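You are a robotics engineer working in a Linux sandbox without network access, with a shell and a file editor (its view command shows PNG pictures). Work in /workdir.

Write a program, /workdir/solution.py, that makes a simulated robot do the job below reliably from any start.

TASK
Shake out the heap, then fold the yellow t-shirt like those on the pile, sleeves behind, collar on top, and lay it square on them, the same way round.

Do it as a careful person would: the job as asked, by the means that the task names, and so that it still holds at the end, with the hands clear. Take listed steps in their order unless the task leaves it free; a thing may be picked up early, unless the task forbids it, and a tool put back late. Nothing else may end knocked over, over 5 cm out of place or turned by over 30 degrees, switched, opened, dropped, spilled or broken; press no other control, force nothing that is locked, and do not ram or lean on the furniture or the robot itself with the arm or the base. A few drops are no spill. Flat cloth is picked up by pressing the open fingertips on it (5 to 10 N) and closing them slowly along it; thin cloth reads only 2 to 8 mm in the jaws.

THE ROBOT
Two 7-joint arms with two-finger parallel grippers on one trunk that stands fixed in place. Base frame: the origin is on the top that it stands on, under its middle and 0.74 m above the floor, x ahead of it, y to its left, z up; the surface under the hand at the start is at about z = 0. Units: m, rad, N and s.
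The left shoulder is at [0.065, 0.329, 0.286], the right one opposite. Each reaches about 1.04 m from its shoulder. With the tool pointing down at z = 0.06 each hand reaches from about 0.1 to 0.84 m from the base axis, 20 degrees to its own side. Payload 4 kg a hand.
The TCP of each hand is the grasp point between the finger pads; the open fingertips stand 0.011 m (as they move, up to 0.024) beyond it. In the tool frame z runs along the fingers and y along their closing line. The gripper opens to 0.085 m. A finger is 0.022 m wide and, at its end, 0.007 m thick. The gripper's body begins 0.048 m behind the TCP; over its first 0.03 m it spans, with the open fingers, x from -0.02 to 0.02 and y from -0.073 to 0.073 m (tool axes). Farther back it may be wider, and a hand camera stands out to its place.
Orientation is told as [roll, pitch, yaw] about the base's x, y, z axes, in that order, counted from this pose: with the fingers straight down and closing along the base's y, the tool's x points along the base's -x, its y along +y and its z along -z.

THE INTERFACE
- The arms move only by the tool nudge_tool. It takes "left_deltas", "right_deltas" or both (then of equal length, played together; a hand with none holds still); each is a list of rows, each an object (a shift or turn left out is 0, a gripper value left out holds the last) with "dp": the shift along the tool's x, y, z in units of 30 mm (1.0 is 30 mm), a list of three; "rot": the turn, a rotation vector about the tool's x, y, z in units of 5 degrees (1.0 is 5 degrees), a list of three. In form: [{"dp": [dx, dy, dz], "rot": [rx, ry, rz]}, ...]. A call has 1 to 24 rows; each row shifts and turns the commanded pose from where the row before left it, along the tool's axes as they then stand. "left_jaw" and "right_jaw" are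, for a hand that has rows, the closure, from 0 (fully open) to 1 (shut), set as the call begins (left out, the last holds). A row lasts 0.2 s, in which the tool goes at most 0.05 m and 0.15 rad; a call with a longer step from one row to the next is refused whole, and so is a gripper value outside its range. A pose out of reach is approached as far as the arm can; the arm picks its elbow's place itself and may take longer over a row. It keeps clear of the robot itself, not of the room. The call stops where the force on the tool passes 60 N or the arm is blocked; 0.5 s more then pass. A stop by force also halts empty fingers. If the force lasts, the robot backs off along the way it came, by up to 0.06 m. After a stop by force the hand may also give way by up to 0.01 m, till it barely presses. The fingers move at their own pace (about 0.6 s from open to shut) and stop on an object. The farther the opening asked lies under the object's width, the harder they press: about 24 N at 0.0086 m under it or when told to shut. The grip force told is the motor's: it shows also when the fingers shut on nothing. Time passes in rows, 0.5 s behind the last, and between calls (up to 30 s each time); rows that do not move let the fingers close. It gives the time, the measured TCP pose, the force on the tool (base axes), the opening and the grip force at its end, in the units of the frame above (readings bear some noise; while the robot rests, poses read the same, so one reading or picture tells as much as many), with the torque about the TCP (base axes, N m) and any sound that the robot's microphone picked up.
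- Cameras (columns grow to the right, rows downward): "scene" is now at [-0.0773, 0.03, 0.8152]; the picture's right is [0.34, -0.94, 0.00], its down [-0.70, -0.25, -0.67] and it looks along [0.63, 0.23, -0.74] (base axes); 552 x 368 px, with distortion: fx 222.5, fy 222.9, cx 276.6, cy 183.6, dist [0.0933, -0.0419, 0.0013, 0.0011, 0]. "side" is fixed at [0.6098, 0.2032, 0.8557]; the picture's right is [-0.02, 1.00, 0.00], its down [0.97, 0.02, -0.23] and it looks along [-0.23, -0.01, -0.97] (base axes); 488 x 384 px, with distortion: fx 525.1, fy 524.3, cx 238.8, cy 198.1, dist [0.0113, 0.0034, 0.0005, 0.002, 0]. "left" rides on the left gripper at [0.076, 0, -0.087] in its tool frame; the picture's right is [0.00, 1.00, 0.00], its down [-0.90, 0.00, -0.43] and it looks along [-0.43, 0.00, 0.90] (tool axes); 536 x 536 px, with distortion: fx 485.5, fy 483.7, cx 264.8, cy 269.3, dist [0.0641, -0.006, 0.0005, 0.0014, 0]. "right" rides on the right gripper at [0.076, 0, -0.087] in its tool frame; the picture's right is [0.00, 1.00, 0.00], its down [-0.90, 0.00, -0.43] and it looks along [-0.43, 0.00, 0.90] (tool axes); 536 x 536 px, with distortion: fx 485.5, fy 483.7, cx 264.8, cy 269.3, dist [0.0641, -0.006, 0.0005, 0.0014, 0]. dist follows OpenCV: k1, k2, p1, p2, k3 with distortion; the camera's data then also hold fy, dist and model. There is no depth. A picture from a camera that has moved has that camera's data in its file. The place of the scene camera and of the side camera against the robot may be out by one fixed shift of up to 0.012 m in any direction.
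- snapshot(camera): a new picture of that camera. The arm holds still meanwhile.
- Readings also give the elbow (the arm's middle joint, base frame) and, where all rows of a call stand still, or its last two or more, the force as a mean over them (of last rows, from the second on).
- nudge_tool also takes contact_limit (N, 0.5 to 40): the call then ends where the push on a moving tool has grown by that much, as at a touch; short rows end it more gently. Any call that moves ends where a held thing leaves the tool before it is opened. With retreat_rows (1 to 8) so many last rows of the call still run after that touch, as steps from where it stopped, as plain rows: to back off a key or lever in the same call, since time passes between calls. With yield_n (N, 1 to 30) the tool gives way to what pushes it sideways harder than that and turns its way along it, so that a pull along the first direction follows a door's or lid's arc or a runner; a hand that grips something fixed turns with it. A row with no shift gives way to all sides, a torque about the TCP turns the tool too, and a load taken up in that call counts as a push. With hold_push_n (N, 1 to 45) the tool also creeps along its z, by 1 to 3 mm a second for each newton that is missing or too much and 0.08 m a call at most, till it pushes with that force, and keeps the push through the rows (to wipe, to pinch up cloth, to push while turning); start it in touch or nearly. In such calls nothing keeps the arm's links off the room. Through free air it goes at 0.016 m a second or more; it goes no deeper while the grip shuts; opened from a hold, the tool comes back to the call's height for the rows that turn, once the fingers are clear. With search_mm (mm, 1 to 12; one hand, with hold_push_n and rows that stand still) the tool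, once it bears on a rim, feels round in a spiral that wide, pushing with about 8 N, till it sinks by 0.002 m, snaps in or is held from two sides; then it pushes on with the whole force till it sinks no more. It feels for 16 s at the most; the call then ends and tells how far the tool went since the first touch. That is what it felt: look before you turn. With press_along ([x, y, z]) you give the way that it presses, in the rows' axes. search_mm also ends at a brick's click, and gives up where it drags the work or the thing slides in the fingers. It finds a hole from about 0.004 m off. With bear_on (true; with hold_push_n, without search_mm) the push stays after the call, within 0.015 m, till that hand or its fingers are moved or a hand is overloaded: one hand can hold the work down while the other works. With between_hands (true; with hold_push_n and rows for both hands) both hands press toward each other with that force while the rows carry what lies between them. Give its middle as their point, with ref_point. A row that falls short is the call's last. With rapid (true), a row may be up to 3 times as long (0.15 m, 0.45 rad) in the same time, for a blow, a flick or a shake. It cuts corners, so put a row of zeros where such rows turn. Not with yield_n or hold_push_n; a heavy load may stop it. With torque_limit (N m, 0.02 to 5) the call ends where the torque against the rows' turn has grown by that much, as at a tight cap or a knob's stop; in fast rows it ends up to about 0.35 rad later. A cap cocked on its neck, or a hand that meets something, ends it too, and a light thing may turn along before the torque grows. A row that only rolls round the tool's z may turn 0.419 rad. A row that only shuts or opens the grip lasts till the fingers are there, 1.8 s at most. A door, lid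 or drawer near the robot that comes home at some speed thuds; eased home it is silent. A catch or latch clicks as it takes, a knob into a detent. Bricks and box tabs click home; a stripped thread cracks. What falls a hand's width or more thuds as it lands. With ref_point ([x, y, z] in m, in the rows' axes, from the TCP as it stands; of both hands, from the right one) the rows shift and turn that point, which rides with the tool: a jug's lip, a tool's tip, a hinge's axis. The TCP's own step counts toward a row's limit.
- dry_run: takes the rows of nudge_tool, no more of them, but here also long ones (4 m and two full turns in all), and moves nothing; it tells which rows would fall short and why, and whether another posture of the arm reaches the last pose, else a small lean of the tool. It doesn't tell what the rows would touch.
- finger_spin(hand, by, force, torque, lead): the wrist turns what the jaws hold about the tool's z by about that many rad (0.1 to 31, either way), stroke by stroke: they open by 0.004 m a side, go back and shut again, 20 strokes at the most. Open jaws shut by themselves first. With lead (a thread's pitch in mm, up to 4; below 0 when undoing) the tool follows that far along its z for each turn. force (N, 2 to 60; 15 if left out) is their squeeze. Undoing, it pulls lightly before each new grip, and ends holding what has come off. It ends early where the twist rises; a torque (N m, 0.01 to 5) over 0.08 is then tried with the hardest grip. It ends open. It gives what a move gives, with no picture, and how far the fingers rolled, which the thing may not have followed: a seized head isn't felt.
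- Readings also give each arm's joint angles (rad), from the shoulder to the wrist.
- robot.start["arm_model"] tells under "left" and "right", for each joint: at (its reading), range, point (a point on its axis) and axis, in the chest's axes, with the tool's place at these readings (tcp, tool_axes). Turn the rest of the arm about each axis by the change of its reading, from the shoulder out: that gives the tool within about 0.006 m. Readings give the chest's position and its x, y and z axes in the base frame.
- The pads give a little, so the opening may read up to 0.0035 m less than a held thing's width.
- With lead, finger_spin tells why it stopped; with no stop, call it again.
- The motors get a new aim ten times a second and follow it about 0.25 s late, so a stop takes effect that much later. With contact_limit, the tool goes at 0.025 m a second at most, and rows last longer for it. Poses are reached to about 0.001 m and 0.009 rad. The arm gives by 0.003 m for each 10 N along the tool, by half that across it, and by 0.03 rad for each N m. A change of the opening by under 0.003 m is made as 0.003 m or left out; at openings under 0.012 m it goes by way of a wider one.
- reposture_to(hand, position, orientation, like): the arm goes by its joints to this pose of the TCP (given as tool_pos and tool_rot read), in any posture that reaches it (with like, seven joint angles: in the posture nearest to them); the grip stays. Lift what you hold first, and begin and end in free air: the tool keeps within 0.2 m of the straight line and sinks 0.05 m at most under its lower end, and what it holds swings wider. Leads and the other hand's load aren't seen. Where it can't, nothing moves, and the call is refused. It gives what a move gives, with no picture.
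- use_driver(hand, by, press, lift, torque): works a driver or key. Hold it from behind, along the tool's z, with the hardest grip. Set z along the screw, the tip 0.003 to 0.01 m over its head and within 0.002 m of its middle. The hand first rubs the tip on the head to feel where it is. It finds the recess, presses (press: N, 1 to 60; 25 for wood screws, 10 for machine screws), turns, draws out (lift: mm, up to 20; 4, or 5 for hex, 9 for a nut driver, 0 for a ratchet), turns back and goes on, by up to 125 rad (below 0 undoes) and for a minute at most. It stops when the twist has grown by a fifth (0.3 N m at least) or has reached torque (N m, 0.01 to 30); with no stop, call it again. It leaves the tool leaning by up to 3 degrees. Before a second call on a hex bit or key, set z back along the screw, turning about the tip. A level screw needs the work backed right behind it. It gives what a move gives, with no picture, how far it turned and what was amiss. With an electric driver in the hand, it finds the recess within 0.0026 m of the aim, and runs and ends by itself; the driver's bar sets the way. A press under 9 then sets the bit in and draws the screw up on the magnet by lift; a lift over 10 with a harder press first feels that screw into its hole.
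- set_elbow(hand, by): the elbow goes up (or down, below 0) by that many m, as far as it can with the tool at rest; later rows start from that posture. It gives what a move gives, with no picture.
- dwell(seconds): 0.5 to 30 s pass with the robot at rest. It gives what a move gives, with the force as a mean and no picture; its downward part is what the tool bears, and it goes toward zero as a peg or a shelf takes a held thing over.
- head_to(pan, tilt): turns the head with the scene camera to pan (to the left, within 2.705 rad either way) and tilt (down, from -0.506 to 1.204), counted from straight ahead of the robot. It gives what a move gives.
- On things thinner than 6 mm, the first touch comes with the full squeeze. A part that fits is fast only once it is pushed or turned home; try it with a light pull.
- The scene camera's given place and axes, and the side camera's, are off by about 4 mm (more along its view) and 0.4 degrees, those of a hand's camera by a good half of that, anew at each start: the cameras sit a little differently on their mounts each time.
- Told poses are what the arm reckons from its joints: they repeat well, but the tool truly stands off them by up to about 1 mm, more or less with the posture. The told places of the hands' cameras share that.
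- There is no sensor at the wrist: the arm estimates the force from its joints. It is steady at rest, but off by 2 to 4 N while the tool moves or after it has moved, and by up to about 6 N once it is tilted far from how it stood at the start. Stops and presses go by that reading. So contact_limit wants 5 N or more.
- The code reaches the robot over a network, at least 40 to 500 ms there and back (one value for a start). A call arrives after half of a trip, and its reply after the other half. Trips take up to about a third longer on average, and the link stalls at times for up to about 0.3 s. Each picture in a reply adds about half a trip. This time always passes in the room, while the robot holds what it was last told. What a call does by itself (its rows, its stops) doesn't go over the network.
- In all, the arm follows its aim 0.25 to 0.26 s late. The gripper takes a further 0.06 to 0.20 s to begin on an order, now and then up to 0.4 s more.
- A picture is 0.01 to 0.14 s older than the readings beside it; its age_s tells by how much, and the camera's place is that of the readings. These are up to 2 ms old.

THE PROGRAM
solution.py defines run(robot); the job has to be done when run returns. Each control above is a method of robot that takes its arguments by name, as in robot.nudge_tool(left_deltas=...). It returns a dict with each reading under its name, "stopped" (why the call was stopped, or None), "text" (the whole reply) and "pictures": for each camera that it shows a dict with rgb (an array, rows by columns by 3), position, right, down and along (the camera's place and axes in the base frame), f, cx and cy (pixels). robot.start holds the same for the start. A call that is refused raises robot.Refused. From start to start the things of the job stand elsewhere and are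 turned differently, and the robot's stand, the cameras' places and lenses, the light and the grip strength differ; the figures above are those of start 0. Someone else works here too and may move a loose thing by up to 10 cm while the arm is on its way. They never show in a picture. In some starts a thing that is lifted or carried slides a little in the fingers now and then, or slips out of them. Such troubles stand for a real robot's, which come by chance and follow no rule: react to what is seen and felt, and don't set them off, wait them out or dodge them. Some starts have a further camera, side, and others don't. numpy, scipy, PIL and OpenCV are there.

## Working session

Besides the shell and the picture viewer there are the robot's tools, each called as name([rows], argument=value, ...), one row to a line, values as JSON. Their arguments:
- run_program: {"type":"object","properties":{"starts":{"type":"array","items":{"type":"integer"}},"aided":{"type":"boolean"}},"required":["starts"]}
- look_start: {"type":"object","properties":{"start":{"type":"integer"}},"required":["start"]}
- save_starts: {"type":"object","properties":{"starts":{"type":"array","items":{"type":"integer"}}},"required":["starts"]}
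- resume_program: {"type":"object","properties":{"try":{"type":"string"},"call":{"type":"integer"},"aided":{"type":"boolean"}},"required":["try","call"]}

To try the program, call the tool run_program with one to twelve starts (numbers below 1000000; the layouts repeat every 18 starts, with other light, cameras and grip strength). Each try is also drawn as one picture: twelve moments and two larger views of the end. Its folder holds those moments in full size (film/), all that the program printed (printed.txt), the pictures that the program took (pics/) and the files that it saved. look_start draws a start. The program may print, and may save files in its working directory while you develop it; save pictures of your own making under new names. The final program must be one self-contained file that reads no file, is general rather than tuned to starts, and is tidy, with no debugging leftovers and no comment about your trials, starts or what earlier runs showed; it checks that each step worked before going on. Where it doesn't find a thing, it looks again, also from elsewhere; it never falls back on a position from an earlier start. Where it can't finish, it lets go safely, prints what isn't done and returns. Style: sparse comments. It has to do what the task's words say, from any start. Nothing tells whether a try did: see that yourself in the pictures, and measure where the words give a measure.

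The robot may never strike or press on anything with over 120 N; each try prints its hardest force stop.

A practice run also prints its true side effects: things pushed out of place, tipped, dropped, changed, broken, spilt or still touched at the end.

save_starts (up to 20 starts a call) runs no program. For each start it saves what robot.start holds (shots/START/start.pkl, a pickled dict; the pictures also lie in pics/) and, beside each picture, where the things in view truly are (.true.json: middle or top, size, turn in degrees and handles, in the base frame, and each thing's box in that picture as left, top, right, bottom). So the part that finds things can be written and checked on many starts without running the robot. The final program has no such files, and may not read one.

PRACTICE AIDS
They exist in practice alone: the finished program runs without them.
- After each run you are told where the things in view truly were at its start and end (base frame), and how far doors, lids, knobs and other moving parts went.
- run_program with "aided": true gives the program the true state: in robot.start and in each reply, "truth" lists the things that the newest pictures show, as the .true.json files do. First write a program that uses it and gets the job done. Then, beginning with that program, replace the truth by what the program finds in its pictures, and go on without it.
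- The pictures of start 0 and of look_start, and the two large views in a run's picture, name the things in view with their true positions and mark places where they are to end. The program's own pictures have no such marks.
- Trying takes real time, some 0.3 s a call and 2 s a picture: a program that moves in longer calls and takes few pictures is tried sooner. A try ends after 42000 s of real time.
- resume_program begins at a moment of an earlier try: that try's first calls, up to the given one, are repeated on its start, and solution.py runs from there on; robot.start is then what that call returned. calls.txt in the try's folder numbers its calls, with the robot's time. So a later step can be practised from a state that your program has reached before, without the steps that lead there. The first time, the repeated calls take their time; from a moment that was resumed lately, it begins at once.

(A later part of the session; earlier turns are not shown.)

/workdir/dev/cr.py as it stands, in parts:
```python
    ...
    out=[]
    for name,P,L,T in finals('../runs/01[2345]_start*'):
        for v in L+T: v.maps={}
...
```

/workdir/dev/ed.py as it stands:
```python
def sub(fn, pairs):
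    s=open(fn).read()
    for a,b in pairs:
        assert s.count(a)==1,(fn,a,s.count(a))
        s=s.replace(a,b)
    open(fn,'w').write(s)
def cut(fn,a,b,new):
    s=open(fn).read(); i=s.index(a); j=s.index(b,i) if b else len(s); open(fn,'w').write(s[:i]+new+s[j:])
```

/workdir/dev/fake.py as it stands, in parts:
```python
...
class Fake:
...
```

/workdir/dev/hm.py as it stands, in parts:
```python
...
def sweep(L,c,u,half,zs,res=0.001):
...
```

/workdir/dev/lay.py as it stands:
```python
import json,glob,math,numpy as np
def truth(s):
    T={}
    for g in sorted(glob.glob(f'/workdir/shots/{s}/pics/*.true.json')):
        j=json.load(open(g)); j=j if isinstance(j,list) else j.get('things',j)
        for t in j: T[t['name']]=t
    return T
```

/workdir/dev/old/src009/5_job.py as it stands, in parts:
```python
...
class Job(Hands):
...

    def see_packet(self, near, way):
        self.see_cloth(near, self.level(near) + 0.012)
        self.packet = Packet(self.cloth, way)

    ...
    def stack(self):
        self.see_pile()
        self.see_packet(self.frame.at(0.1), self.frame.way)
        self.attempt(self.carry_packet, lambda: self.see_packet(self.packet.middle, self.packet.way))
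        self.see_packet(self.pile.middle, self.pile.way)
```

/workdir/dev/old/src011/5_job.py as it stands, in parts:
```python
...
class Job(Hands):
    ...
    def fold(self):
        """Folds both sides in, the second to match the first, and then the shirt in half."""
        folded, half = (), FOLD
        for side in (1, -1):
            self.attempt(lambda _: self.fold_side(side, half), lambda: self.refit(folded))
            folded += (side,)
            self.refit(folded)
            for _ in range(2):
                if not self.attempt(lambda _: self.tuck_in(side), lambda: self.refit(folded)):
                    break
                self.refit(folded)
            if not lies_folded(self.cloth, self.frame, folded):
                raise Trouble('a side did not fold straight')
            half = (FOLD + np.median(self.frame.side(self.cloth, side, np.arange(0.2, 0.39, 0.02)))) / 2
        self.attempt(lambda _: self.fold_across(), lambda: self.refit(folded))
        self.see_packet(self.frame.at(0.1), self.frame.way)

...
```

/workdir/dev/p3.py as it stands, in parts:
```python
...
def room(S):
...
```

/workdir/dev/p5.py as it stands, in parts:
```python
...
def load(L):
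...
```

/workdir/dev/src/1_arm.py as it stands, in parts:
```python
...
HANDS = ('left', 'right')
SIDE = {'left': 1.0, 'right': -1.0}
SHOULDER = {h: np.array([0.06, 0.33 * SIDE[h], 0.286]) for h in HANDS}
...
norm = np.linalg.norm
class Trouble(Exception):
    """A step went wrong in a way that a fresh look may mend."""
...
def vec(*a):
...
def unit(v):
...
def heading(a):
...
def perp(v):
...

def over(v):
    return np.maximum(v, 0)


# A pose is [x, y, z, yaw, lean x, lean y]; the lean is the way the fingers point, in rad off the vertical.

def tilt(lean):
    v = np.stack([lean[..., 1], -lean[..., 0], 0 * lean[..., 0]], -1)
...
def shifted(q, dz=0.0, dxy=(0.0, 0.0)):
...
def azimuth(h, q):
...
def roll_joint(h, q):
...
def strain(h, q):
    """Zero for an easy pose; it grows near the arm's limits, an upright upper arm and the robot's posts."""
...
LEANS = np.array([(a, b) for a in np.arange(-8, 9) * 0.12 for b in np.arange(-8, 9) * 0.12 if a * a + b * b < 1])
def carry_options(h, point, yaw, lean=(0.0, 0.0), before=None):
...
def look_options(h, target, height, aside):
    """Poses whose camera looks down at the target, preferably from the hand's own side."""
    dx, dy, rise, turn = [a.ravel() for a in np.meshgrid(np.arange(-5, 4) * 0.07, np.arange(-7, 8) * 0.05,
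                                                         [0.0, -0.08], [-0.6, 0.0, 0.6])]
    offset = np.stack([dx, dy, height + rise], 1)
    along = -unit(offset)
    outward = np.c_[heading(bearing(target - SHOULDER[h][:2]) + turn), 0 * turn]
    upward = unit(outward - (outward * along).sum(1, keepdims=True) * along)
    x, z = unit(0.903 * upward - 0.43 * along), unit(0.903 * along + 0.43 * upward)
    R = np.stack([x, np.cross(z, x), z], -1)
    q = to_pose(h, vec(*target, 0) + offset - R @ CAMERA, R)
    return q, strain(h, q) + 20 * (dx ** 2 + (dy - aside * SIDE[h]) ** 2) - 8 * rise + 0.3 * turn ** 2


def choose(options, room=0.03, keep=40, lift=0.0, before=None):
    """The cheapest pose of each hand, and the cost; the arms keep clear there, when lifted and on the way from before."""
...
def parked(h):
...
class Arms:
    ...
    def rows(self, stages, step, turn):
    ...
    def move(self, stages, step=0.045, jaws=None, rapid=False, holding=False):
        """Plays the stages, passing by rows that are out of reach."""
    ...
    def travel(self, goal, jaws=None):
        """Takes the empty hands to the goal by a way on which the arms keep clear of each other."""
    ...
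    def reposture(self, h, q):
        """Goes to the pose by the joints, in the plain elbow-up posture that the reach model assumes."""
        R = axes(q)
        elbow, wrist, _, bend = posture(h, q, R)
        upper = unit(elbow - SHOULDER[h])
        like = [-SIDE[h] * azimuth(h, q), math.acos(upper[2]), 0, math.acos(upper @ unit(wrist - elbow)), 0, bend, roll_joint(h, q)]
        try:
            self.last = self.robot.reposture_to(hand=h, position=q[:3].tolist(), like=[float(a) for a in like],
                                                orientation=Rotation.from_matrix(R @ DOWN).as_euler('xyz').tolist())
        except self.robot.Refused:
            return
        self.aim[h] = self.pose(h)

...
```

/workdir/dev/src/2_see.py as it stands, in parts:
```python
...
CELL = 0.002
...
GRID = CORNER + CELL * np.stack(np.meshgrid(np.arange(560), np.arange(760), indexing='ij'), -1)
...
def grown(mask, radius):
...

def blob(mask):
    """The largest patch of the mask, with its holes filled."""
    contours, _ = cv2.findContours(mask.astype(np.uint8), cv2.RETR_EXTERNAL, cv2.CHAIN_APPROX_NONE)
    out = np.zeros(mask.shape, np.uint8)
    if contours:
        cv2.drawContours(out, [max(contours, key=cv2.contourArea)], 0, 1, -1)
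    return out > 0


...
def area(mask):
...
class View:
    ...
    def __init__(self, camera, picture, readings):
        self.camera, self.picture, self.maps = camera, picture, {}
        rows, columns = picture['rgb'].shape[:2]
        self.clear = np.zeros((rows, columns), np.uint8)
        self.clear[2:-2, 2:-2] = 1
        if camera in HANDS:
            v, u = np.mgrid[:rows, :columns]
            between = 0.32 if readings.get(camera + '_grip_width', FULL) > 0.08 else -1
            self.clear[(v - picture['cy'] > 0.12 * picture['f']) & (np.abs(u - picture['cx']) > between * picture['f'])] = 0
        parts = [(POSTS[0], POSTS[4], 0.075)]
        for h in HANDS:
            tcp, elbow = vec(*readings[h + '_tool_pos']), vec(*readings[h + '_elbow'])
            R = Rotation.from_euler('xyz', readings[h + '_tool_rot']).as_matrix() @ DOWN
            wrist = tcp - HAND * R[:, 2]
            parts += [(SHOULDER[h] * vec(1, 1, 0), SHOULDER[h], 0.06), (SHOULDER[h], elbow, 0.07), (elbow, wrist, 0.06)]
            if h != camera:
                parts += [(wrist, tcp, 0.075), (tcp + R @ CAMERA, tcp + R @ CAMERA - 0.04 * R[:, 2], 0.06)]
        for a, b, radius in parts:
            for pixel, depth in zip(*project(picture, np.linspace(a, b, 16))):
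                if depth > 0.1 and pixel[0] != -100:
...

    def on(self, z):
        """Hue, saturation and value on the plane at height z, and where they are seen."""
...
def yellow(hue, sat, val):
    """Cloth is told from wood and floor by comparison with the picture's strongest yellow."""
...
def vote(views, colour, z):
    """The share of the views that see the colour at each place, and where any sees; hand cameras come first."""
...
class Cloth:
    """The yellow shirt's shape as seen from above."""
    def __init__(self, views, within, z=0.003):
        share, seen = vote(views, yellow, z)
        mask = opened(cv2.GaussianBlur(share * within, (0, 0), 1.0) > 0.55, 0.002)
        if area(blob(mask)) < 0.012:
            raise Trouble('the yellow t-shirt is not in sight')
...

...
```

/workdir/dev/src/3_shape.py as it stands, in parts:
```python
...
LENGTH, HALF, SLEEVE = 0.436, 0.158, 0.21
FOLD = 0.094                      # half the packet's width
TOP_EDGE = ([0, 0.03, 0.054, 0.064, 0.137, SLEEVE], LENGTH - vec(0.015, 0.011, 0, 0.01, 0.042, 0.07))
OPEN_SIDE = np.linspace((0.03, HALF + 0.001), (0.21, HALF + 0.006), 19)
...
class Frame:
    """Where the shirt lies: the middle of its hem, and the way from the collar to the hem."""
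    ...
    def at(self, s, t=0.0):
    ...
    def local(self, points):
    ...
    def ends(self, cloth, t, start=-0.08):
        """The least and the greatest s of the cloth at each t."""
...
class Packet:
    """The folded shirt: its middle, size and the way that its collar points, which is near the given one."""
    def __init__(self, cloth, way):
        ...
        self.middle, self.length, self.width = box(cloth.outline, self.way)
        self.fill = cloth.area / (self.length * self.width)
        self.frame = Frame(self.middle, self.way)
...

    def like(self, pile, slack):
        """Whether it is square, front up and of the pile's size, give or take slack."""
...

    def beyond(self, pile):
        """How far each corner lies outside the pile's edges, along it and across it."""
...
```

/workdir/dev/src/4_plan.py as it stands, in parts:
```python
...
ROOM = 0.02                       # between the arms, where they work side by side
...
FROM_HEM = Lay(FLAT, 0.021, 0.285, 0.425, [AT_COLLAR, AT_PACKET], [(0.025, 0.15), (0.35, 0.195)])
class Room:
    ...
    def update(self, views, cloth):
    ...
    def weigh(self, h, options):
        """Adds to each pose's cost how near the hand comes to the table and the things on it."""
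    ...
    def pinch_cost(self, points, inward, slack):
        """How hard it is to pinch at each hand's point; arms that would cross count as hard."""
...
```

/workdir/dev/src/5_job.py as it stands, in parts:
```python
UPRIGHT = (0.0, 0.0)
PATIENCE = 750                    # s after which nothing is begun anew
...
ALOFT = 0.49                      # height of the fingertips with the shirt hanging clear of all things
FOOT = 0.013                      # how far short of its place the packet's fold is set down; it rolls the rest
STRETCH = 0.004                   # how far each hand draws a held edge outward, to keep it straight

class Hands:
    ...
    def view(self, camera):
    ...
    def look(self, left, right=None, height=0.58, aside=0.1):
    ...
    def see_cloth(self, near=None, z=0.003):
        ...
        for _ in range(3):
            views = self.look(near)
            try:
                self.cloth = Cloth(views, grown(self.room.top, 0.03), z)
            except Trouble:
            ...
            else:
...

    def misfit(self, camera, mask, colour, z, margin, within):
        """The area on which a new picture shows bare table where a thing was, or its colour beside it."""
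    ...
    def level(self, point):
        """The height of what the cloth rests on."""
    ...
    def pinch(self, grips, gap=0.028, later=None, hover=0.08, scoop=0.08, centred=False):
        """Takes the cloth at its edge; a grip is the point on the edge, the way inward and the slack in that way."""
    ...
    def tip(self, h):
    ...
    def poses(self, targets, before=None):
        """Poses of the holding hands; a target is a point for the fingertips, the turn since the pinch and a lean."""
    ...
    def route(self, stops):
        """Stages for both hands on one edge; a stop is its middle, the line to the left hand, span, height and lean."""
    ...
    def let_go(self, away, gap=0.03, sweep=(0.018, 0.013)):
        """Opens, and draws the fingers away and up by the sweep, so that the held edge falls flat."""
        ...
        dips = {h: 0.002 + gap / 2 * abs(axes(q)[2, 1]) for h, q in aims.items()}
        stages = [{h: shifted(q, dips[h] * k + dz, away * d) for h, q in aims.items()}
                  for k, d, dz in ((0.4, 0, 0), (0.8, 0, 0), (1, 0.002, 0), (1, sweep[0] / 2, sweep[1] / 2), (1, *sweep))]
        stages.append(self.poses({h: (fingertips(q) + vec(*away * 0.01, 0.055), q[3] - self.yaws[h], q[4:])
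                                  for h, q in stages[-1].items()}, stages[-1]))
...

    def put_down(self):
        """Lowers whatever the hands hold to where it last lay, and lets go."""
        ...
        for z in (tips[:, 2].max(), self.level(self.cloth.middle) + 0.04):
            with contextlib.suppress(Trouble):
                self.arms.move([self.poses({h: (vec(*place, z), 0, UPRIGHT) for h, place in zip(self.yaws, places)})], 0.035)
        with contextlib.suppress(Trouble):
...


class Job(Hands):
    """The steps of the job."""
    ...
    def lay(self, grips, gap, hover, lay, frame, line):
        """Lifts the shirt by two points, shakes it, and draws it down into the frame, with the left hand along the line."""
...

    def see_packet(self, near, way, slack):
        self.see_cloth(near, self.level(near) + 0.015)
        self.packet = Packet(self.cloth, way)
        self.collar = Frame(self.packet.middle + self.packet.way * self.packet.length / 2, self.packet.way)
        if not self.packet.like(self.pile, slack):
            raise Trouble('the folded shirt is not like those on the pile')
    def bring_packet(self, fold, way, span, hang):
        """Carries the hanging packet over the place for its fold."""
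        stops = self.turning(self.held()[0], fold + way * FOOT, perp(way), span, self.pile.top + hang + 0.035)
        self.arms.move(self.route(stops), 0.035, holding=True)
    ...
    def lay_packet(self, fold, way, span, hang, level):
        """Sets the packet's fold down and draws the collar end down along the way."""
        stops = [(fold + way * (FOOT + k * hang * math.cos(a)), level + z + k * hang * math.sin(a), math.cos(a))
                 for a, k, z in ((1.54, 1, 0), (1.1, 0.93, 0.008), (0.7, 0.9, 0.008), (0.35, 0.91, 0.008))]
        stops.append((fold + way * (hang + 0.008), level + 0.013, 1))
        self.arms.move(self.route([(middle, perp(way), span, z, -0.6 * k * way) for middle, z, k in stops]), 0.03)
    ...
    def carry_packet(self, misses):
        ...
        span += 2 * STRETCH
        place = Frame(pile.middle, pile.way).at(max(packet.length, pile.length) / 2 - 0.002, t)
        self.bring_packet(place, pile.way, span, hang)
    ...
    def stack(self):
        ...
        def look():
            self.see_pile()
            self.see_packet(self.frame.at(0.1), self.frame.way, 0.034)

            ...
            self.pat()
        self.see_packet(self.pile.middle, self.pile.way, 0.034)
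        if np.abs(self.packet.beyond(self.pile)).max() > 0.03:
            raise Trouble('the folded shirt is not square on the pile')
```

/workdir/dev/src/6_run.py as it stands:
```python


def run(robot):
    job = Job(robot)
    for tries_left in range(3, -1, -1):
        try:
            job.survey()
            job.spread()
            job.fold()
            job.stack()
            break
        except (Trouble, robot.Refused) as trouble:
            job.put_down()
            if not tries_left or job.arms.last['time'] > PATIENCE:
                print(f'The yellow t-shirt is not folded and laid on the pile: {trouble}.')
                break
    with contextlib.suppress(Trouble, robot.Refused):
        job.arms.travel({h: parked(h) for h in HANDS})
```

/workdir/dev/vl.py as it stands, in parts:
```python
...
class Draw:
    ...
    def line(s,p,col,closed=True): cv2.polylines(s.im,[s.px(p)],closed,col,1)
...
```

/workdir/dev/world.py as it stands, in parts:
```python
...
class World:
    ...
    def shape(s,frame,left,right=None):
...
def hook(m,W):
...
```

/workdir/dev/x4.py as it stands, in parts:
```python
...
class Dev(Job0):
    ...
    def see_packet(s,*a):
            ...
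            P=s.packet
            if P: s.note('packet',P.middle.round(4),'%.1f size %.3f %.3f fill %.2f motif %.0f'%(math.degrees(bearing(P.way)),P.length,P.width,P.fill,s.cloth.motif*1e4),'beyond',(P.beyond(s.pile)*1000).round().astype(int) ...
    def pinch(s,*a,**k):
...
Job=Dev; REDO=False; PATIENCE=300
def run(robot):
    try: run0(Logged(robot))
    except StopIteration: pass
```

View /workdir/dev/v/a.png

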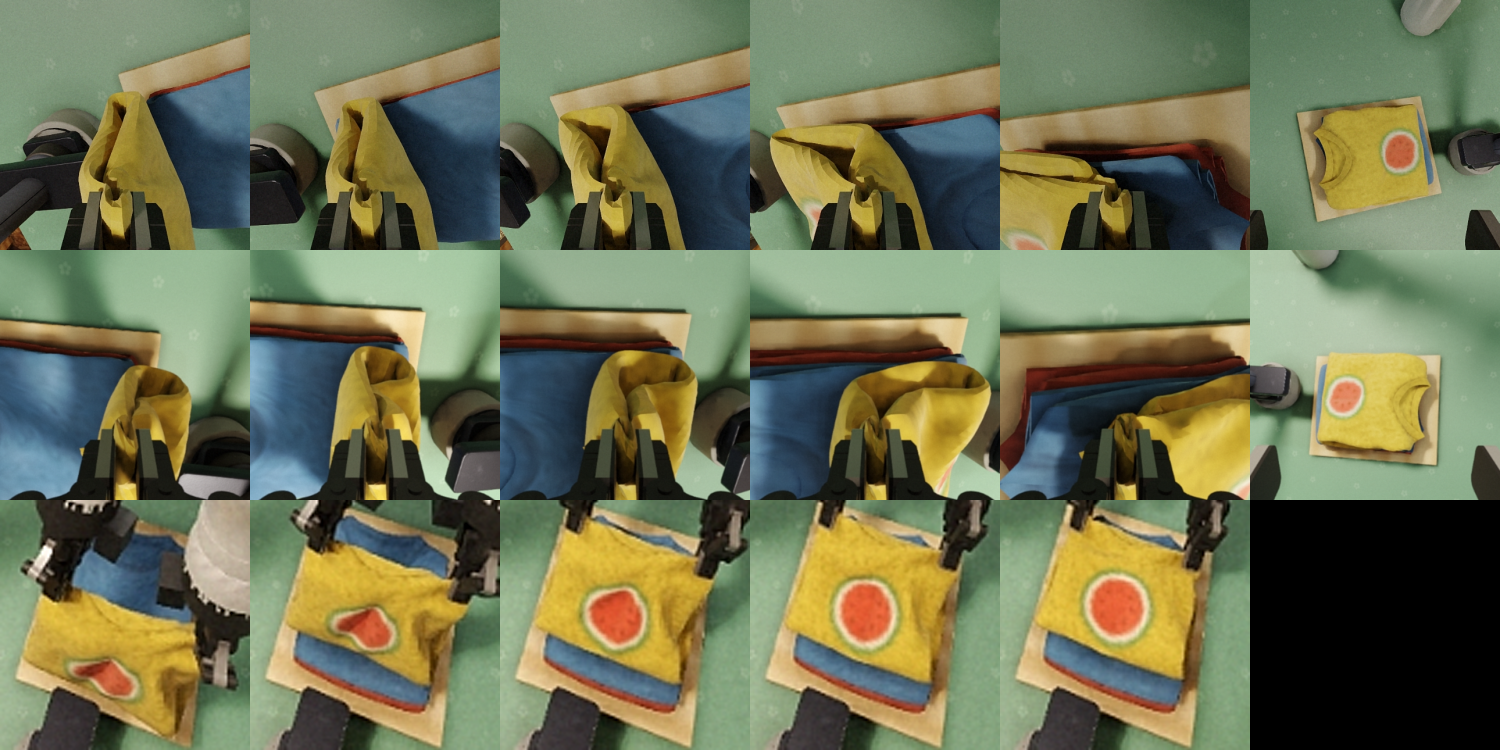

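```bash
cd /workdir/runs; ls -la --time-style=full-iso 017_start356 016_start356 016_start359 | cut -c30-; grep -E "^[0-9]+ \[" 017_start356/log.txt | cut -c1-50; ls -la --time-style=full-iso 017_start356/pics | cut -c30- | head -5
```

```text
 4096 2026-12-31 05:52:44.580323767 +0000 .
 4096 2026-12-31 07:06:23.496125318 +0000 ..
 2659 1970-01-01 00:00:00.000000000 +0000 calls.txt
 4096 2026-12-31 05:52:44.560323768 +0000 film
65678 1970-01-01 00:00:00.000000000 +0000 film.png
30520 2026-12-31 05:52:09.672884510 +0000 log.txt
 4096 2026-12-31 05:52:02.132836539 +0000 pics
    0 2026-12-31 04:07:44.205946285 +0000 printed.txt
70664 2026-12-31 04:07:43.689529146 +0000 solution.py



 4096 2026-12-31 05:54:18.040319570 +0000 .
 4096 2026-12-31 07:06:23.496125318 +0000 ..
 2861 1970-01-01 00:00:00.000000000 +0000 calls.txt
 4096 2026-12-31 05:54:18.024319570 +0000 film
38497 1970-01-01 00:00:00.000000000 +0000 film.png
33327 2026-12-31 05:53:42.478031559 +0000 log.txt
 4096 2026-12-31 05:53:31.948260053 +0000 pics
    0 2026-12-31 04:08:47.285882058 +0000 printed.txt
70664 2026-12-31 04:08:46.725110755 +0000 solution.py



 4096 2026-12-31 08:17:52.259932715 +0000 .
 4096 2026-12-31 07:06:23.496125318 +0000 ..
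 2888 1970-01-01 00:00:00.000000000 +0000 calls.txt
 4096 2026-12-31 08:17:52.247932715 +0000 film
49397 1970-01-01 00:00:00.000000000 +0000 film.png
 2764 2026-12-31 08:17:18.615934226 +0000 log.txt
 4096 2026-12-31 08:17:18.593756458 +0000 pics
   95 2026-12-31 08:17:19.095934204 +0000 printed.txt
69544 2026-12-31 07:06:23.501367884 +0000 solution.py
1 [251.9|42] nudge  2
5 [255.0|162] nudge  3
9 [258.1|266] nudge  3
13 [260.9|362] nudge  2
17 [263.9|469] nudge  2
21 [268.4|594] nudge let_go 7
22 [272.7|604] nudge see_cloth/look/travel 13
23 [274.4|608] repos see_cloth/look/unwind/repostu
24 [276.4|612] repos see_cloth/look/unwind/repostu

96 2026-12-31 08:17:18.593756458 +0000 .
96 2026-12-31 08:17:52.259932715 +0000 ..
77 1970-01-01 00:00:00.000000000 +0000 141_left.json
21 1970-01-01 00:00:00.000000000 +0000 141_left.png
```

```bash
cd /workdir/dev; cat > e.py <<'EOF'
from ed import *
sub('src/3_shape.py',[("""    def beyond(self, pile):""",'''    def creases(self, view, z):
        """The area of its front on which shading shows a ridge, away from the edges and the collar."""
        *hsv, seen = view.on(z)
        plain = (seen & ~grown(~yellow(*hsv), 0.008) & ~grown(~self.mask, 0.022)
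                 & (self.frame.local(GRID)[0] > 0.065 - self.length / 2)).astype(np.float32)
        light = plain * np.log(hsv[2] + 0.02)
        fine, broad = (blurred(light, size) / np.maximum(blurred(plain, size), 1e-3) for size in (0.003, 0.02))
        return area(plain * np.abs(fine - broad) > 0.05)

    def beyond(self, pile):'''),
("        self.fill = cloth.area /","        self.mask, self.fill = cloth.mask, cloth.area /")])
sub('src/2_see.py',[("def blob(mask):","""def blurred(chart, size):
    return cv2.GaussianBlur(chart, (0, 0), size / CELL)


def blob(mask):"""),("cv2.GaussianBlur(share * within, (0, 0), 1.0)","blurred(share * within, 0.002)")])
EOF
python3 e.py; sed -i "s/01\[2345\]_start/01[23456]_start/" cr.py; python3 cr.py >/dev/null; cat > cr3.py <<'EOF'
from seq import *
import pickle
def mk(c,d): o=c.__new__(c); o.__dict__.update(d); return o
D=[(n,mk(Pile,P),[mk(View,v) for v in L],[mk(View,v) for v in T]) for n,P,L,T in pickle.load(open('/tmp/fin.pkl','rb'))]
R=[]
for n,P,L,T in D:
    z=P.top+0.015; C=Cloth(L,np.ones(GRID.shape[:2],bool),z); K=Packet(C,P.way); sc=[K.creases(v,z)*1e4 for v in L]
    R.append((min(sc),n,'%.1f %.1f'%tuple(sc),'dL %+.0f dW %+.0f fill %.2f beyond %.0f'%((K.length-P.length)*1e3,(K.width-P.width)*1e3,K.fill,np.abs(K.beyond(P)).max()*1e3)))
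for r in sorted(R):
    if r[0]>2.5 or r[1].startswith('016'): print(*r[1:])
EOF
python3 cr3.py
```

```text
016_347 0.0 0.0 dL -6 dW +10 fill 0.91 beyond 17
016_356 0.0 0.4 dL -19 dW +5 fill 0.88 beyond 21
016_345 0.3 0.2 dL +4 dW +5 fill 0.90 beyond 12
016_358 0.2 2.7 dL -1 dW +17 fill 0.89 beyond 13
016_351 0.6 2.3 dL +11 dW +7 fill 0.91 beyond 12
016_343 0.7 1.2 dL -1 dW +14 fill 0.88 beyond 11
016_350 1.0 1.4 dL +1 dW +4 fill 0.93 beyond 6
016_349 1.0 2.0 dL -0 dW -2 fill 0.90 beyond 4
016_352 1.2 3.0 dL -6 dW -1 fill 0.89 beyond 18
016_359 2.0 3.7 dL +13 dW +2 fill 0.92 beyond 10
012_252 2.6 3.5 dL -13 dW +40 fill 0.91 beyond 27
012_260 3.0 5.0 dL -5 dW +5 fill 0.90 beyond 18
012_254 3.0 3.3 dL -5 dW +19 fill 0.85 beyond 23
013_270 4.5 3.2 dL +13 dW +19 fill 0.89 beyond 16
013_287 3.4 4.4 dL +15 dW +6 fill 0.90 beyond 30
015_335 3.7 3.5 dL -6 dW +3 fill 0.90 beyond 23
014_320 3.9 5.6 dL -8 dW +51 fill 0.73 beyond 43
012_262 4.1 7.5 dL +3 dW +6 fill 0.90 beyond 7
013_302 4.2 5.5 dL -13 dW +10 fill 0.91 beyond 25
016_342 4.5 4.6 dL +6 dW +18 fill 0.87 beyond 16
013_284 5.2 4.7 dL +16 dW +28 fill 0.89 beyond 16
016_344 4.8 4.7 dL -2 dW +21 fill 0.91 beyond 20
012_259 5.1 6.6 dL +2 dW +20 fill 0.87 beyond 20
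014_312 5.4 7.7 dL +3 dW +8 fill 0.92 beyond 20
015_336 5.6 7.8 dL +5 dW +17 fill 0.88 beyond 15
013_274 5.6 8.0 dL +16 dW +2 fill 0.86 beyond 26
012_255 8.6 13.8 dL -1 dW +12 fill 0.90 beyond 8
012_266 9.2 14.9 dL +5 dW +25 fill 0.86 beyond 19
015_328 11.7 17.2 dL -2 dW +13 fill 0.90 beyond 19
```

```bash
cd /workdir/dev; cat > e.py <<'EOF'
from ed import *
sub('src/5_job.py',[
("FOOT = 0.013                      # how far short of its place the packet's fold is set down; it rolls the rest\n",""),
("fold + way * FOOT, perp(way)","fold, perp(way)"),
("""        stops = [(fold + way * (FOOT + k * hang * math.cos(a)), level + z + k * hang * math.sin(a), math.cos(a))
""","""        stops = [(fold + way * k * hang * math.cos(a), level + z + k * hang * math.sin(a), math.cos(a))
"""),
("stops.append((fold + way * (hang + 0.008), level + 0.013, 1))","stops.append((fold + way * (hang + 0.008), level + 0.013, 1))"),
('''"""Sets the packet's fold down and draws the collar end down along the way."""''','''"""Sets the packet's fold down and draws the collar end down along the way, till it lies taut."""'''),
("max(packet.length, pile.length) / 2 - 0.002, t)","max(packet.length, pile.length) / 2 - 0.005, t)"),
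("""            views = self.look(near)
            try:
                self.cloth = Cloth(views, grown""","""            views = self.look(near)
            try:
                self.cloth = Cloth(views, grown"""),
("""    def see_packet(self, near, way, slack):
        self.see_cloth(near, self.level(near) + 0.015)
""","""    def see_packet(self, near, way):
        self.see_cloth(near, self.level(near) + 0.015)
"""),
("self.packet.like(self.pile, slack)","self.packet.like(self.pile)"),
("self.see_packet(self.frame.at(0.1), self.frame.way, 0.034)","self.see_packet(self.frame.at(0.1), self.frame.way)"),
("""        self.see_packet(self.pile.middle, self.pile.way, 0.034)
        if np.abs(self.packet.beyond(self.pile)).max() > 0.03:
            raise Trouble('the folded shirt is not square on the pile')
""","""        self.see_packet(self.pile.middle, self.pile.way)
        if np.abs(self.packet.beyond(self.pile)).max() > TOLERANCE:
            raise Trouble('the folded shirt is not square on the pile')
        if self.packet.creases() > 0.0008:
            raise Trouble('the folded shirt is not smooth')
"""),
("""            with contextlib.suppress(Trouble):
                self.arms.move([self.poses""","""            with contextlib.suppress(Trouble, self.robot.Refused):
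                self.arms.move([self.poses"""),
("""        with contextlib.suppress(Trouble):
            self.let_go(np.zeros(2), 0.05)""","""        with contextlib.suppress(Trouble, self.robot.Refused):
            self.let_go(np.zeros(2), 0.05)"""),
])
sub('src/2_see.py',[("""        share, seen = vote(views, yellow, z)
        mask = opened""","""        self.views, self.z = views, z
        share, seen = vote(views, yellow, z)
        mask = opened""")])
cut('src/3_shape.py','    def like(self, pile, slack):','    def beyond(','''    def like(self, pile):
        """Whether it is square, front up and of the pile's size."""
        return (self.cloth.motif > 0.0015 and self.cloth.area > 0.8 * self.length * self.width
                and max(abs(self.width - pile.width), abs(self.length - pile.length)) < TOLERANCE)

    def creases(self):
        """The area of its front on which every view shows the shading of a ridge."""
        front = ~grown(~self.cloth.mask, 0.022) & (self.frame.local(GRID)[0] > 0.065 - self.length / 2)
        shaded = []
        for view in self.cloth.views:
            *hsv, seen = view.on(self.cloth.z)
            plain = (front & seen & ~grown(~yellow(*hsv), 0.008)).astype(np.float32)
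            light = plain * np.log(hsv[2] + 0.02)
            fine, broad = (blurred(light, size) / np.maximum(blurred(plain, size), 1e-3) for size in (0.003, 0.02))
            shaded.append(area(plain * np.abs(fine - broad) > 0.05))
        return min(shaded)

''')
sub('src/3_shape.py',[("""        self.mask, self.fill = cloth.mask, cloth.area / (self.length * self.width)
        self.frame = Frame(self.middle, self.way)
        self.face_up = cloth.motif > 0.0015
""","""        self.cloth, self.frame = cloth, Frame(self.middle, self.way)
"""),
("TOP_EDGE = (","TOLERANCE = 0.03                  # in the packet's size and place, with what the cameras add\nTOP_EDGE = (")])
open('src/6_run.py','w').write('''

def run(robot):
    job = Job(robot)
    steps = {'found': job.survey, 'shaken out': job.spread, 'folded': job.fold, 'laid neatly on the pile': job.stack}
    for tries_left in range(3, -1, -1):
        undone = list(steps)
        try:
            while undone:
                steps[undone[0]]()
                undone.pop(0)
            break
        except (Trouble, robot.Refused) as trouble:
            job.put_down()
            if not tries_left or job.arms.last['time'] > PATIENCE:
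                print(f"The yellow t-shirt is not {', not '.join(undone)}: {trouble}.")
                break
    with contextlib.suppress(Trouble, robot.Refused):
        job.arms.travel({h: parked(h) for h in HANDS})
''')
sub('x4.py',[("P.length,P.width,P.fill,s.cloth.motif*1e4)","P.length,P.width,s.cloth.area/P.length/P.width,s.cloth.motif*1e4),'crease %.1f'%(P.creases()*1e4)")])
EOF
python3 e.py; cat src/[1-7]*.py > /tmp/final.py; python3 - <<'EOF'
import ast,re,collections
s=open('/tmp/final.py').read(); t=ast.parse(s)
names=collections.Counter(re.findall(r'[A-Za-z_]\w*',s))
for n in ast.walk(t):
    if isinstance(n,(ast.FunctionDef,ast.ClassDef)) and names[n.name]<2: print('unused',n.name)
    if isinstance(n,ast.Name) and isinstance(n.ctx,ast.Store) and names[n.id]<2: print('unused var',n.id,n.lineno)
    if isinstance(n,ast.Attribute) and isinstance(n.ctx,ast.Store) and len(re.findall(r'\.'+n.attr+r'\b',s))<2: print('unused attr',n.attr)
for f in ast.walk(t):
    if isinstance(f,ast.FunctionDef):
        st={x.id for x in ast.walk(f) if isinstance(x,ast.Name) and isinstance(x.ctx,ast.Store)}|{a.arg for a in f.args.args}
        ld={x.id for x in ast.walk(f) if isinstance(x,ast.Name) and isinstance(x.ctx,ast.Load)}
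        if st-ld-{'_','self'}: print(f.name,st-ld-{'_','self'})
L=s.split('\n'); print(len(L),[(i+1,len(l)) for i,l in enumerate(L) if len(l)>120])
EOF
```

```text
weigh {'h'}
1374 [(182, 121), (216, 126), (223, 157), (245, 122), (336, 124), (374, 132), (481, 124), (769, 121), (1040, 122), (1060, 122), (1075, 125), (1089, 124), (1146, 122), (1150, 124), (1155, 135), (1296, 122), (1310, 126), (1320, 128), (1331, 127)]
```

```bash
cd /workdir/dev; awk 'length>120 {print FILENAME": "FNR": "$0}' src/[1-7]*.py; grep -n "weigh(" src/*.py *.py | cut -c1-170
```

```text
src/1_arm.py: 182:     cost = strain(h, q) + 3 * (LEANS ** 2).sum(1) + 20 * over(norm(q[:, 4:], axis=1) - (1.2 if point[2] > 0.12 else 0.9))
src/1_arm.py: 216:     half, off, lean, dip = [a.ravel() for a in np.meshgrid([-1, 0, 1], np.linspace(-slack, slack, 7), np.arange(-7, 8) * 0.09,
src/1_arm.py: 223:         q[:, :2] += np.outer(gap / 2 * np.sin(off), perp(inward)) + 0.008 * np.interp(lean, [-0.4, -0.12, 0.12, 0.4], [-1, 0, 0, 1])[:, None] * heading(yaws)
src/1_arm.py: 245:     """The cheapest pose of each hand, and the cost; the arms keep clear there, when lifted and on the way from before."""
src/1_arm.py: 336:             at = int(np.argmin([sum(norm((row[h] - self.aim[h]) * vec(1, 1, 1, .2, .2, .2)) for h in row) for row in part]))
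src/1_arm.py: 374:         like = [-SIDE[h] * azimuth(h, q), math.acos(upper[2]), 0, math.acos(upper @ unit(wrist - elbow)), 0, bend, roll_joint(h, q)]
src/2_see.py: 87:             self.clear[(v - picture['cy'] > 0.12 * picture['f']) & (np.abs(u - picture['cx']) > between * picture['f'])] = 0
src/3_shape.py: 147:         return (points - pile.middle) @ np.array([pile.way, perp(pile.way)]).T * signs - vec(pile.length, pile.width) / 2
src/5_job.py: 164:             return point, turn, pinched[h][4:] @ heading(self.yaws[h]) * heading(self.yaws[h] + turn) - way * lean * k * k
src/5_job.py: 184:                   for k, d, dz in ((0.4, 0, 0), (0.8, 0, 0), (1, 0.002, 0), (1, sweep[0] / 2, sweep[1] / 2), (1, *sweep))]
src/5_job.py: 199:                 self.arms.move([self.poses({h: (vec(*place, z), 0, UPRIGHT) for h, place in zip(self.yaws, places)})], 0.035)
src/5_job.py: 213:         """Lifts the shirt by two points, shakes it, and draws it down into the frame, with the left hand along the line."""
src/5_job.py: 270:             corner = self.cloth.tip(hem.at(0, side * HALF), hem.way + side * hem.across, 0.05) - side * hem.across * 0.016
src/5_job.py: 274:         cost, side = min((8 * (k != direct) + self.room.pinch_cost({h: edges[k * SIDE[h]] for h in HANDS}, hem.way, 0.5), k)
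src/5_job.py: 279:         self.lay({h: (edges[side * SIDE[h]], -hem.way, 0.5) for h in HANDS}, 0.03, 0.08, FROM_HEM, frame, frame.across * side * direct)
src/5_job.py: 420:         self.pinch({h: (frame.at(outer, grips[h]), -frame.way, 0.3) for h in HANDS}, gap, later, scoop=0.15, centred=True)
src/5_job.py: 434:         rise = self.route([(fold + frame.way * 0.92 * hang * math.cos(a), self.line, span, 0.92 * hang * math.sin(a), UPRIGHT)
src/5_job.py: 444:         if misses < 3 and any(self.misfit(h, pile.mask, blue, pile.top, 0.025, grown(pile.mask, 0.11)) > 0.0007 for h in HANDS):
src/5_job.py: 455:             low = choose({h: carry_options(h, points[h], arms.aim[h][3]) for h in HANDS}, ROOM, lift=0.055, before=arms.aim)[0]
src/4_plan.py:39:    def weigh(self, h, options):
src/4_plan.py:48:        options = {h: self.weigh(h, pinch_options(h, p, inward, slack)) for h, p in points.items()}
src/4_plan.py:103:            cost = crowd[n] + self.cost(frame, lay) + choose({h: self.weigh(h, ends[h]) for h in HANDS})[1]
src/5_job.py:101:            options[h] = self.room.weigh(h, (shifted(q, level[h] * 1.1), cost))
src/5_job.py:135:        return choose({h: self.room.weigh(h, carry_options(h, point, self.yaws[h] + turn, lean, before[h]))
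p5.py:19:            c,h=room.best_hand(f.at(*p),f.across); q=choose(or_parked({h:room.weigh(h,pinch_options(h,f.at(*p),f.across,0.3))}),ROOM,lift=0.08)[0]
p5.py:22:            q,c=choose({h:room.weigh(h,pinch_options(h,f.at(s,SIDE[h]*GRIP),f.way,0.3)) for h in HANDS},ROOM,lift=0.08)
p6.py:12:        print(L,x,y,a,'crowd %.1f'%crowd[k,i,j],np.round(parts,1),'ends %.1f'%choose({h:room.weigh(h,ends[h]) for h in HANDS})[1])
r334.py:8:    q,c=choose({h:room.weigh(h,pinch_options(h,pts[h],hem.way,0.5)) for h in HANDS},ROOM,25,0.1)
```

```bash
cd /workdir/dev; cat > e.py <<'EOF'
from ed import *
sub('src/1_arm.py',[
("""    cost = strain(h, q) + 3 * (LEANS ** 2).sum(1) + 20 * over(norm(q[:, 4:], axis=1) - (1.2 if point[2] > 0.12 else 0.9))
""","""    most = 1.2 if point[2] > 0.12 else 0.9
    cost = strain(h, q) + 3 * (LEANS ** 2).sum(1) + 20 * over(norm(q[:, 4:], axis=1) - most)
"""),
("""    half, off, lean, dip = [a.ravel() for a in np.meshgrid([-1, 0, 1], np.linspace(-slack, slack, 7), np.arange(-7, 8) * 0.09,
                                                           np.unique([scoop, scoop / 2]))]
""","""    half, off, lean, dip = mixes([-1, 0, 1], np.linspace(-slack, slack, 7), np.arange(-7, 8) * 0.09,
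                                 np.unique([scoop, scoop / 2]))
"""),
("""    dx, dy, rise, turn = [a.ravel() for a in np.meshgrid(np.arange(-5, 4) * 0.07, np.arange(-7, 8) * 0.05,
                                                         [0.0, -0.08], [-0.6, 0.0, 0.6])]
""","""    dx, dy, rise, turn = mixes(np.arange(-5, 4) * 0.07, np.arange(-7, 8) * 0.05, [0.0, -0.08], [-0.6, 0.0, 0.6])
"""),
("""def over(v):
    return np.maximum(v, 0)
""","""def over(v):
    return np.maximum(v, 0)


def mixes(*choices):
    return [a.ravel() for a in np.meshgrid(*choices)]
"""),
("""        q[:, :2] += np.outer(gap / 2 * np.sin(off), perp(inward)) + 0.008 * np.interp(lean, [-0.4, -0.12, 0.12, 0.4], [-1, 0, 0, 1])[:, None] * heading(yaws)
""","""        corner = np.interp(lean, [-0.4, -0.12, 0.12, 0.4], [-0.008, 0, 0, 0.008])
        q[:, :2] += np.outer(gap / 2 * np.sin(off), perp(inward)) + corner[:, None] * heading(yaws)
"""),
("The cheapest pose of each hand, and the cost; the arms keep clear there, when lifted and on the way from before.","The cheapest poses and their cost; the arms keep clear there, when lifted and on the way from before."),
("""            at = int(np.argmin([sum(norm((row[h] - self.aim[h]) * vec(1, 1, 1, .2, .2, .2)) for h in row) for row in part]))
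            rest = rows[at + misses:]
""","""            off = [sum(norm((row[h] - self.aim[h]) * vec(1, 1, 1, .2, .2, .2)) for h in row) for row in part]
            rest = rows[np.argmin(off) + misses:]
"""),
("""        upper = unit(elbow - SHOULDER[h])
        like = [-SIDE[h] * azimuth(h, q), math.acos(upper[2]), 0, math.acos(upper @ unit(wrist - elbow)), 0, bend, roll_joint(h, q)]
""","""        upper, fore = unit(elbow - SHOULDER[h]), unit(wrist - elbow)
        like = [-SIDE[h] * azimuth(h, q), math.acos(upper[2]), 0, math.acos(min(upper @ fore, 1)), 0, bend,
                roll_joint(h, q)]
"""),
])
sub('src/2_see.py',[
("""            v, u = np.mgrid[:rows, :columns]
""","""            v, u = (np.mgrid[:rows, :columns] - vec(picture['cy'], picture['cx'])[:, None, None]) / picture['f']
"""),
("self.clear[(v - picture['cy'] > 0.12 * picture['f']) & (np.abs(u - picture['cx']) > between * picture['f'])] = 0","self.clear[(v > 0.12) & (np.abs(u) > between)] = 0")])
sub('src/3_shape.py',[
("""        return (points - pile.middle) @ np.array([pile.way, perp(pile.way)]).T * signs - vec(pile.length, pile.width) / 2
""","""        reach = (points - pile.middle) @ np.array([pile.way, perp(pile.way)]).T * signs
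        return reach - vec(pile.length, pile.width) / 2
""")])
sub('src/4_plan.py',[("def weigh(self, h, options)","def weigh(self, options)"),("self.weigh(h, pinch_options","self.weigh(pinch_options"),("self.weigh(h, ends[h])","self.weigh(ends[h])")])
sub('src/5_job.py',[("self.room.weigh(h, (shifted","self.room.weigh((shifted"),("self.room.weigh(h, carry","self.room.weigh(carry"),
("""            return point, turn, pinched[h][4:] @ heading(self.yaws[h]) * heading(self.yaws[h] + turn) - way * lean * k * k
""","""            sideways = pinched[h][4:] @ heading(self.yaws[h])
            return point, turn, sideways * heading(self.yaws[h] + turn) - way * lean * k * k
"""),
("""        stages = [{h: shifted(q, dips[h] * k + dz, away * d) for h, q in aims.items()}
                  for k, d, dz in ((0.4, 0, 0), (0.8, 0, 0), (1, 0.002, 0), (1, sweep[0] / 2, sweep[1] / 2), (1, *sweep))]
""","""        steps = (0.4, 0, 0), (0.8, 0, 0), (1, 0.002, 0), (1, sweep[0] / 2, sweep[1] / 2), (1, *sweep)
        stages = [{h: shifted(q, dips[h] * k + dz, away * d) for h, q in aims.items()} for k, d, dz in steps]
"""),
("""            with contextlib.suppress(Trouble, self.robot.Refused):
                self.arms.move([self.poses({h: (vec(*place, z), 0, UPRIGHT) for h, place in zip(self.yaws, places)})], 0.035)
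""","""            poses = self.poses({h: (vec(*place, z), 0, UPRIGHT) for h, place in zip(self.yaws, places)})
            with contextlib.suppress(Trouble, self.robot.Refused):
                self.arms.move([poses], 0.035)
"""),
("Lifts the shirt by two points, shakes it, and draws it down into the frame, with the left hand along the line.","Lifts the shirt by two points, shakes it and draws it down into the frame, the left hand along the line."),
("""            corner = self.cloth.tip(hem.at(0, side * HALF), hem.way + side * hem.across, 0.05) - side * hem.across * 0.016
""","""            outward = side * hem.across
            corner = self.cloth.tip(hem.at(0, side * HALF), hem.way + outward, 0.05) - 0.016 * outward
"""),
("""        cost, side = min((8 * (k != direct) + self.room.pinch_cost({h: edges[k * SIDE[h]] for h in HANDS}, hem.way, 0.5), k)
                         for k in (1, -1))
""","""        points = {k: {h: edges[k * SIDE[h]] for h in HANDS} for k in (1, -1)}
        cost, side = min((8 * (k != direct) + self.room.pinch_cost(points[k], hem.way, 0.5), k) for k in points)
"""),
("""        self.lay({h: (edges[side * SIDE[h]], -hem.way, 0.5) for h in HANDS}, 0.03, 0.08, FROM_HEM, frame, frame.across * side * direct)
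""","""        grips = {h: (point, -hem.way, 0.5) for h, point in points[side].items()}
        self.lay(grips, 0.03, 0.08, FROM_HEM, frame, frame.across * side * direct)
"""),
("""        self.pinch({h: (frame.at(outer, grips[h]), -frame.way, 0.3) for h in HANDS}, gap, later, scoop=0.15, centred=True)
""","""        self.pinch({h: (frame.at(outer, grips[h]), -frame.way, 0.3) for h in HANDS}, gap, later,
                   scoop=0.15, centred=True)
"""),
("""        rise = self.route([(fold + frame.way * 0.92 * hang * math.cos(a), self.line, span, 0.92 * hang * math.sin(a), UPRIGHT)
                           for a in (0.35, 0.7, 1.1)])
""","""        arc = 0.92 * hang * heading(vec(0.35, 0.7, 1.1))
        rise = self.route([(fold + frame.way * ahead, self.line, span, z, UPRIGHT) for ahead, z in arc])
"""),
("""        if misses < 3 and any(self.misfit(h, pile.mask, blue, pile.top, 0.025, grown(pile.mask, 0.11)) > 0.0007 for h in HANDS):
""","""        around = grown(pile.mask, 0.11)
        if misses < 3 and any(self.misfit(h, pile.mask, blue, pile.top, 0.025, around) > 0.0007 for h in HANDS):
"""),
("""            low = choose({h: carry_options(h, points[h], arms.aim[h][3]) for h in HANDS}, ROOM, lift=0.055, before=arms.aim)[0]
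""","""            options = {h: carry_options(h, points[h], arms.aim[h][3]) for h in HANDS}
            low = choose(options, ROOM, lift=0.055, before=arms.aim)[0]
"""),
])
EOF
python3 e.py; sed -i 's/room.weigh(h,/room.weigh(/g' p5.py p6.py; awk 'length>120 {print FILENAME": "FNR": "$0}' src/[1-7]*.py; grep -n "lay_packet\|see_packet\|fill\|face_up" world.py fake.py | head; sh mk.sh x4.py; sh all.sh
```

```text
world.py:18:        def fill(P,z,col):
world.py:22:            cv2.fillPoly(im,[np.int32(np.c_[x*k*q['f']+q['cx'],y*k*q['fy']+q['cy']]*16)],col,shift=4)
world.py:24:        fill(s.table,0,(130,190,150)); fill(s.towel,0.01,(110,50,120)); fill(s.pc+(sq*[.135,.11])@R,0.01,(220,190,140))
world.py:25:        fill(s.pc+np.array([(.1,.09),(.109,.05),(.095,0),(.109,-.05),(.1,-.09),(-.109,-.09),(-.109,.09)])@R,0.044,(70,120,180))
world.py:26:        fill(s.cloth,s.z,(220,175,40))
world.py:27:        if s.motif: fill(s.cloth.mean(0)+sq*0.03,s.z,(200,50,30))
0 layout 0 sim 173 s, cpu 14 s unwinds ['7', '0', '0', '1'] 
1 layout 1 sim 163 s, cpu 23 s unwinds ['4', '0', '0', '1'] 
32 [47.6|14] nudge spread/spread/lay_from_hem/lay/lay 24  WARN clearance 0.011
2 layout 2 sim 170 s, cpu 23 s unwinds ['7', '0', '0', '1'] 
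115 [166.2|22] nudge stack/stack/see_packet/see_packet/see_cloth/see_cloth/look/travel 10  WARN clearance 0.001
3 layout 3 sim 189 s, cpu 15 s unwinds ['11', '0', '2', '1'] 
4 layout 4 sim 171 s, cpu 12 s unwinds ['7', '0', '1', '1'] 
5 layout 5 sim 187 s, cpu 13 s unwinds ['12', '0', '1', '1'] 
6 layout 6 sim 174 s, cpu 16 s unwinds ['7', '0', '1', '1'] 
7 layout 7 sim 179 s, cpu 18 s unwinds ['9', '0', '1', '1'] 
8 layout 8 sim 178 s, cpu 23 s unwinds ['9', '0', '0', '1'] 
85 [124.9|18] nudge fold/fold/attempt/attempt/logged/<lambda>/fold_across/pinch/pinch 5  WARN clearance 0.009
86 [126.4|18] nudge fold/fold/attempt/attempt/logged/<lambda>/fold_across/pinch/pinch 4  WARN clearance 0.008
9 layout 9 sim 165 s, cpu 25 s unwinds ['3', '0', '0', '1'] 
10 layout 10 sim 170 s, cpu 14 s unwinds ['5', '0', '2', '1'] 
11 layout 11 sim 176 s, cpu 16 s unwinds ['7', '0', '2', '1'] 
12 layout 12 sim 173 s, cpu 14 s unwinds ['7', '0', '2', '1'] 
13 layout 13 sim 169 s, cpu 13 s unwinds ['7', '0', '0', '1'] 
14 layout 14 sim 180 s, cpu 18 s unwinds ['9', '0', '0', '1'] 
20 [30.7|5] nudge spread/spread/shake_out/lay_out/lay/lay 19  WARN clearance 0.001
15 layout 15 sim 171 s, cpu 15 s unwinds ['8', '0', '1', '1'] 
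16 layout 16 sim 184 s, cpu 20 s unwinds ['9', '0', '2', '1'] 
21 [34.0|6] nudge spread/spread/shake_out/lay_out/lay/lay/let_go 8  WARN clearance 0.003
17 layout 17 sim 189 s, cpu 15 s unwinds ['10', '0', '3', '1'] 
86 [132.0|10] nudge fold/fold/attempt/attempt/logged/<lambda>/fold_across/pinch/pinch/travel 6  WARN clearance 0.011
90 [135.2|11] nudge fold/fold/attempt/attempt/logged/<lambda>/fold_across/pinch/pinch 5  WARN clearance 0.010
91 [136.7|11] nudge fold/fold/attempt/attempt/logged/<lambda>/fold_across/pinch/pinch 4  WARN clearance 0.010
```

```bash
cd /workdir/dev; cp -r src old/src018; cat src/[1-7]*.py > ../solution.py; md5sum ../solution.py; grep -n "open(\|import\|print" ../solution.py; OMP_NUM_THREADS=1 python3 - <<'EOF'
import sys,os; sys.path[:0]=['/workdir','/workdir/dev']
import fake,world,solution as m
os.makedirs('/tmp/ff',exist_ok=True); os.chdir('/tmp/ff')
W=world.World(4,m); world.hook(m,W); f=fake.Fake(4,m,W); m.run(f); print('ran',f.t)
EOF
```

```text
62206fc0fce24435cad7cd902e2697da  ../solution.py
6:import contextlib
7:import math
9:import cv2
10:import numpy as np
11:from scipy.ndimage import map_coordinates
12:from scipy.optimize import least_squares
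13:from scipy.spatial.transform import Rotation
1384:                print(f"The yellow t-shirt is not {', not '.join(undone)}: {trouble}.")
ran 171.19999999999942
```

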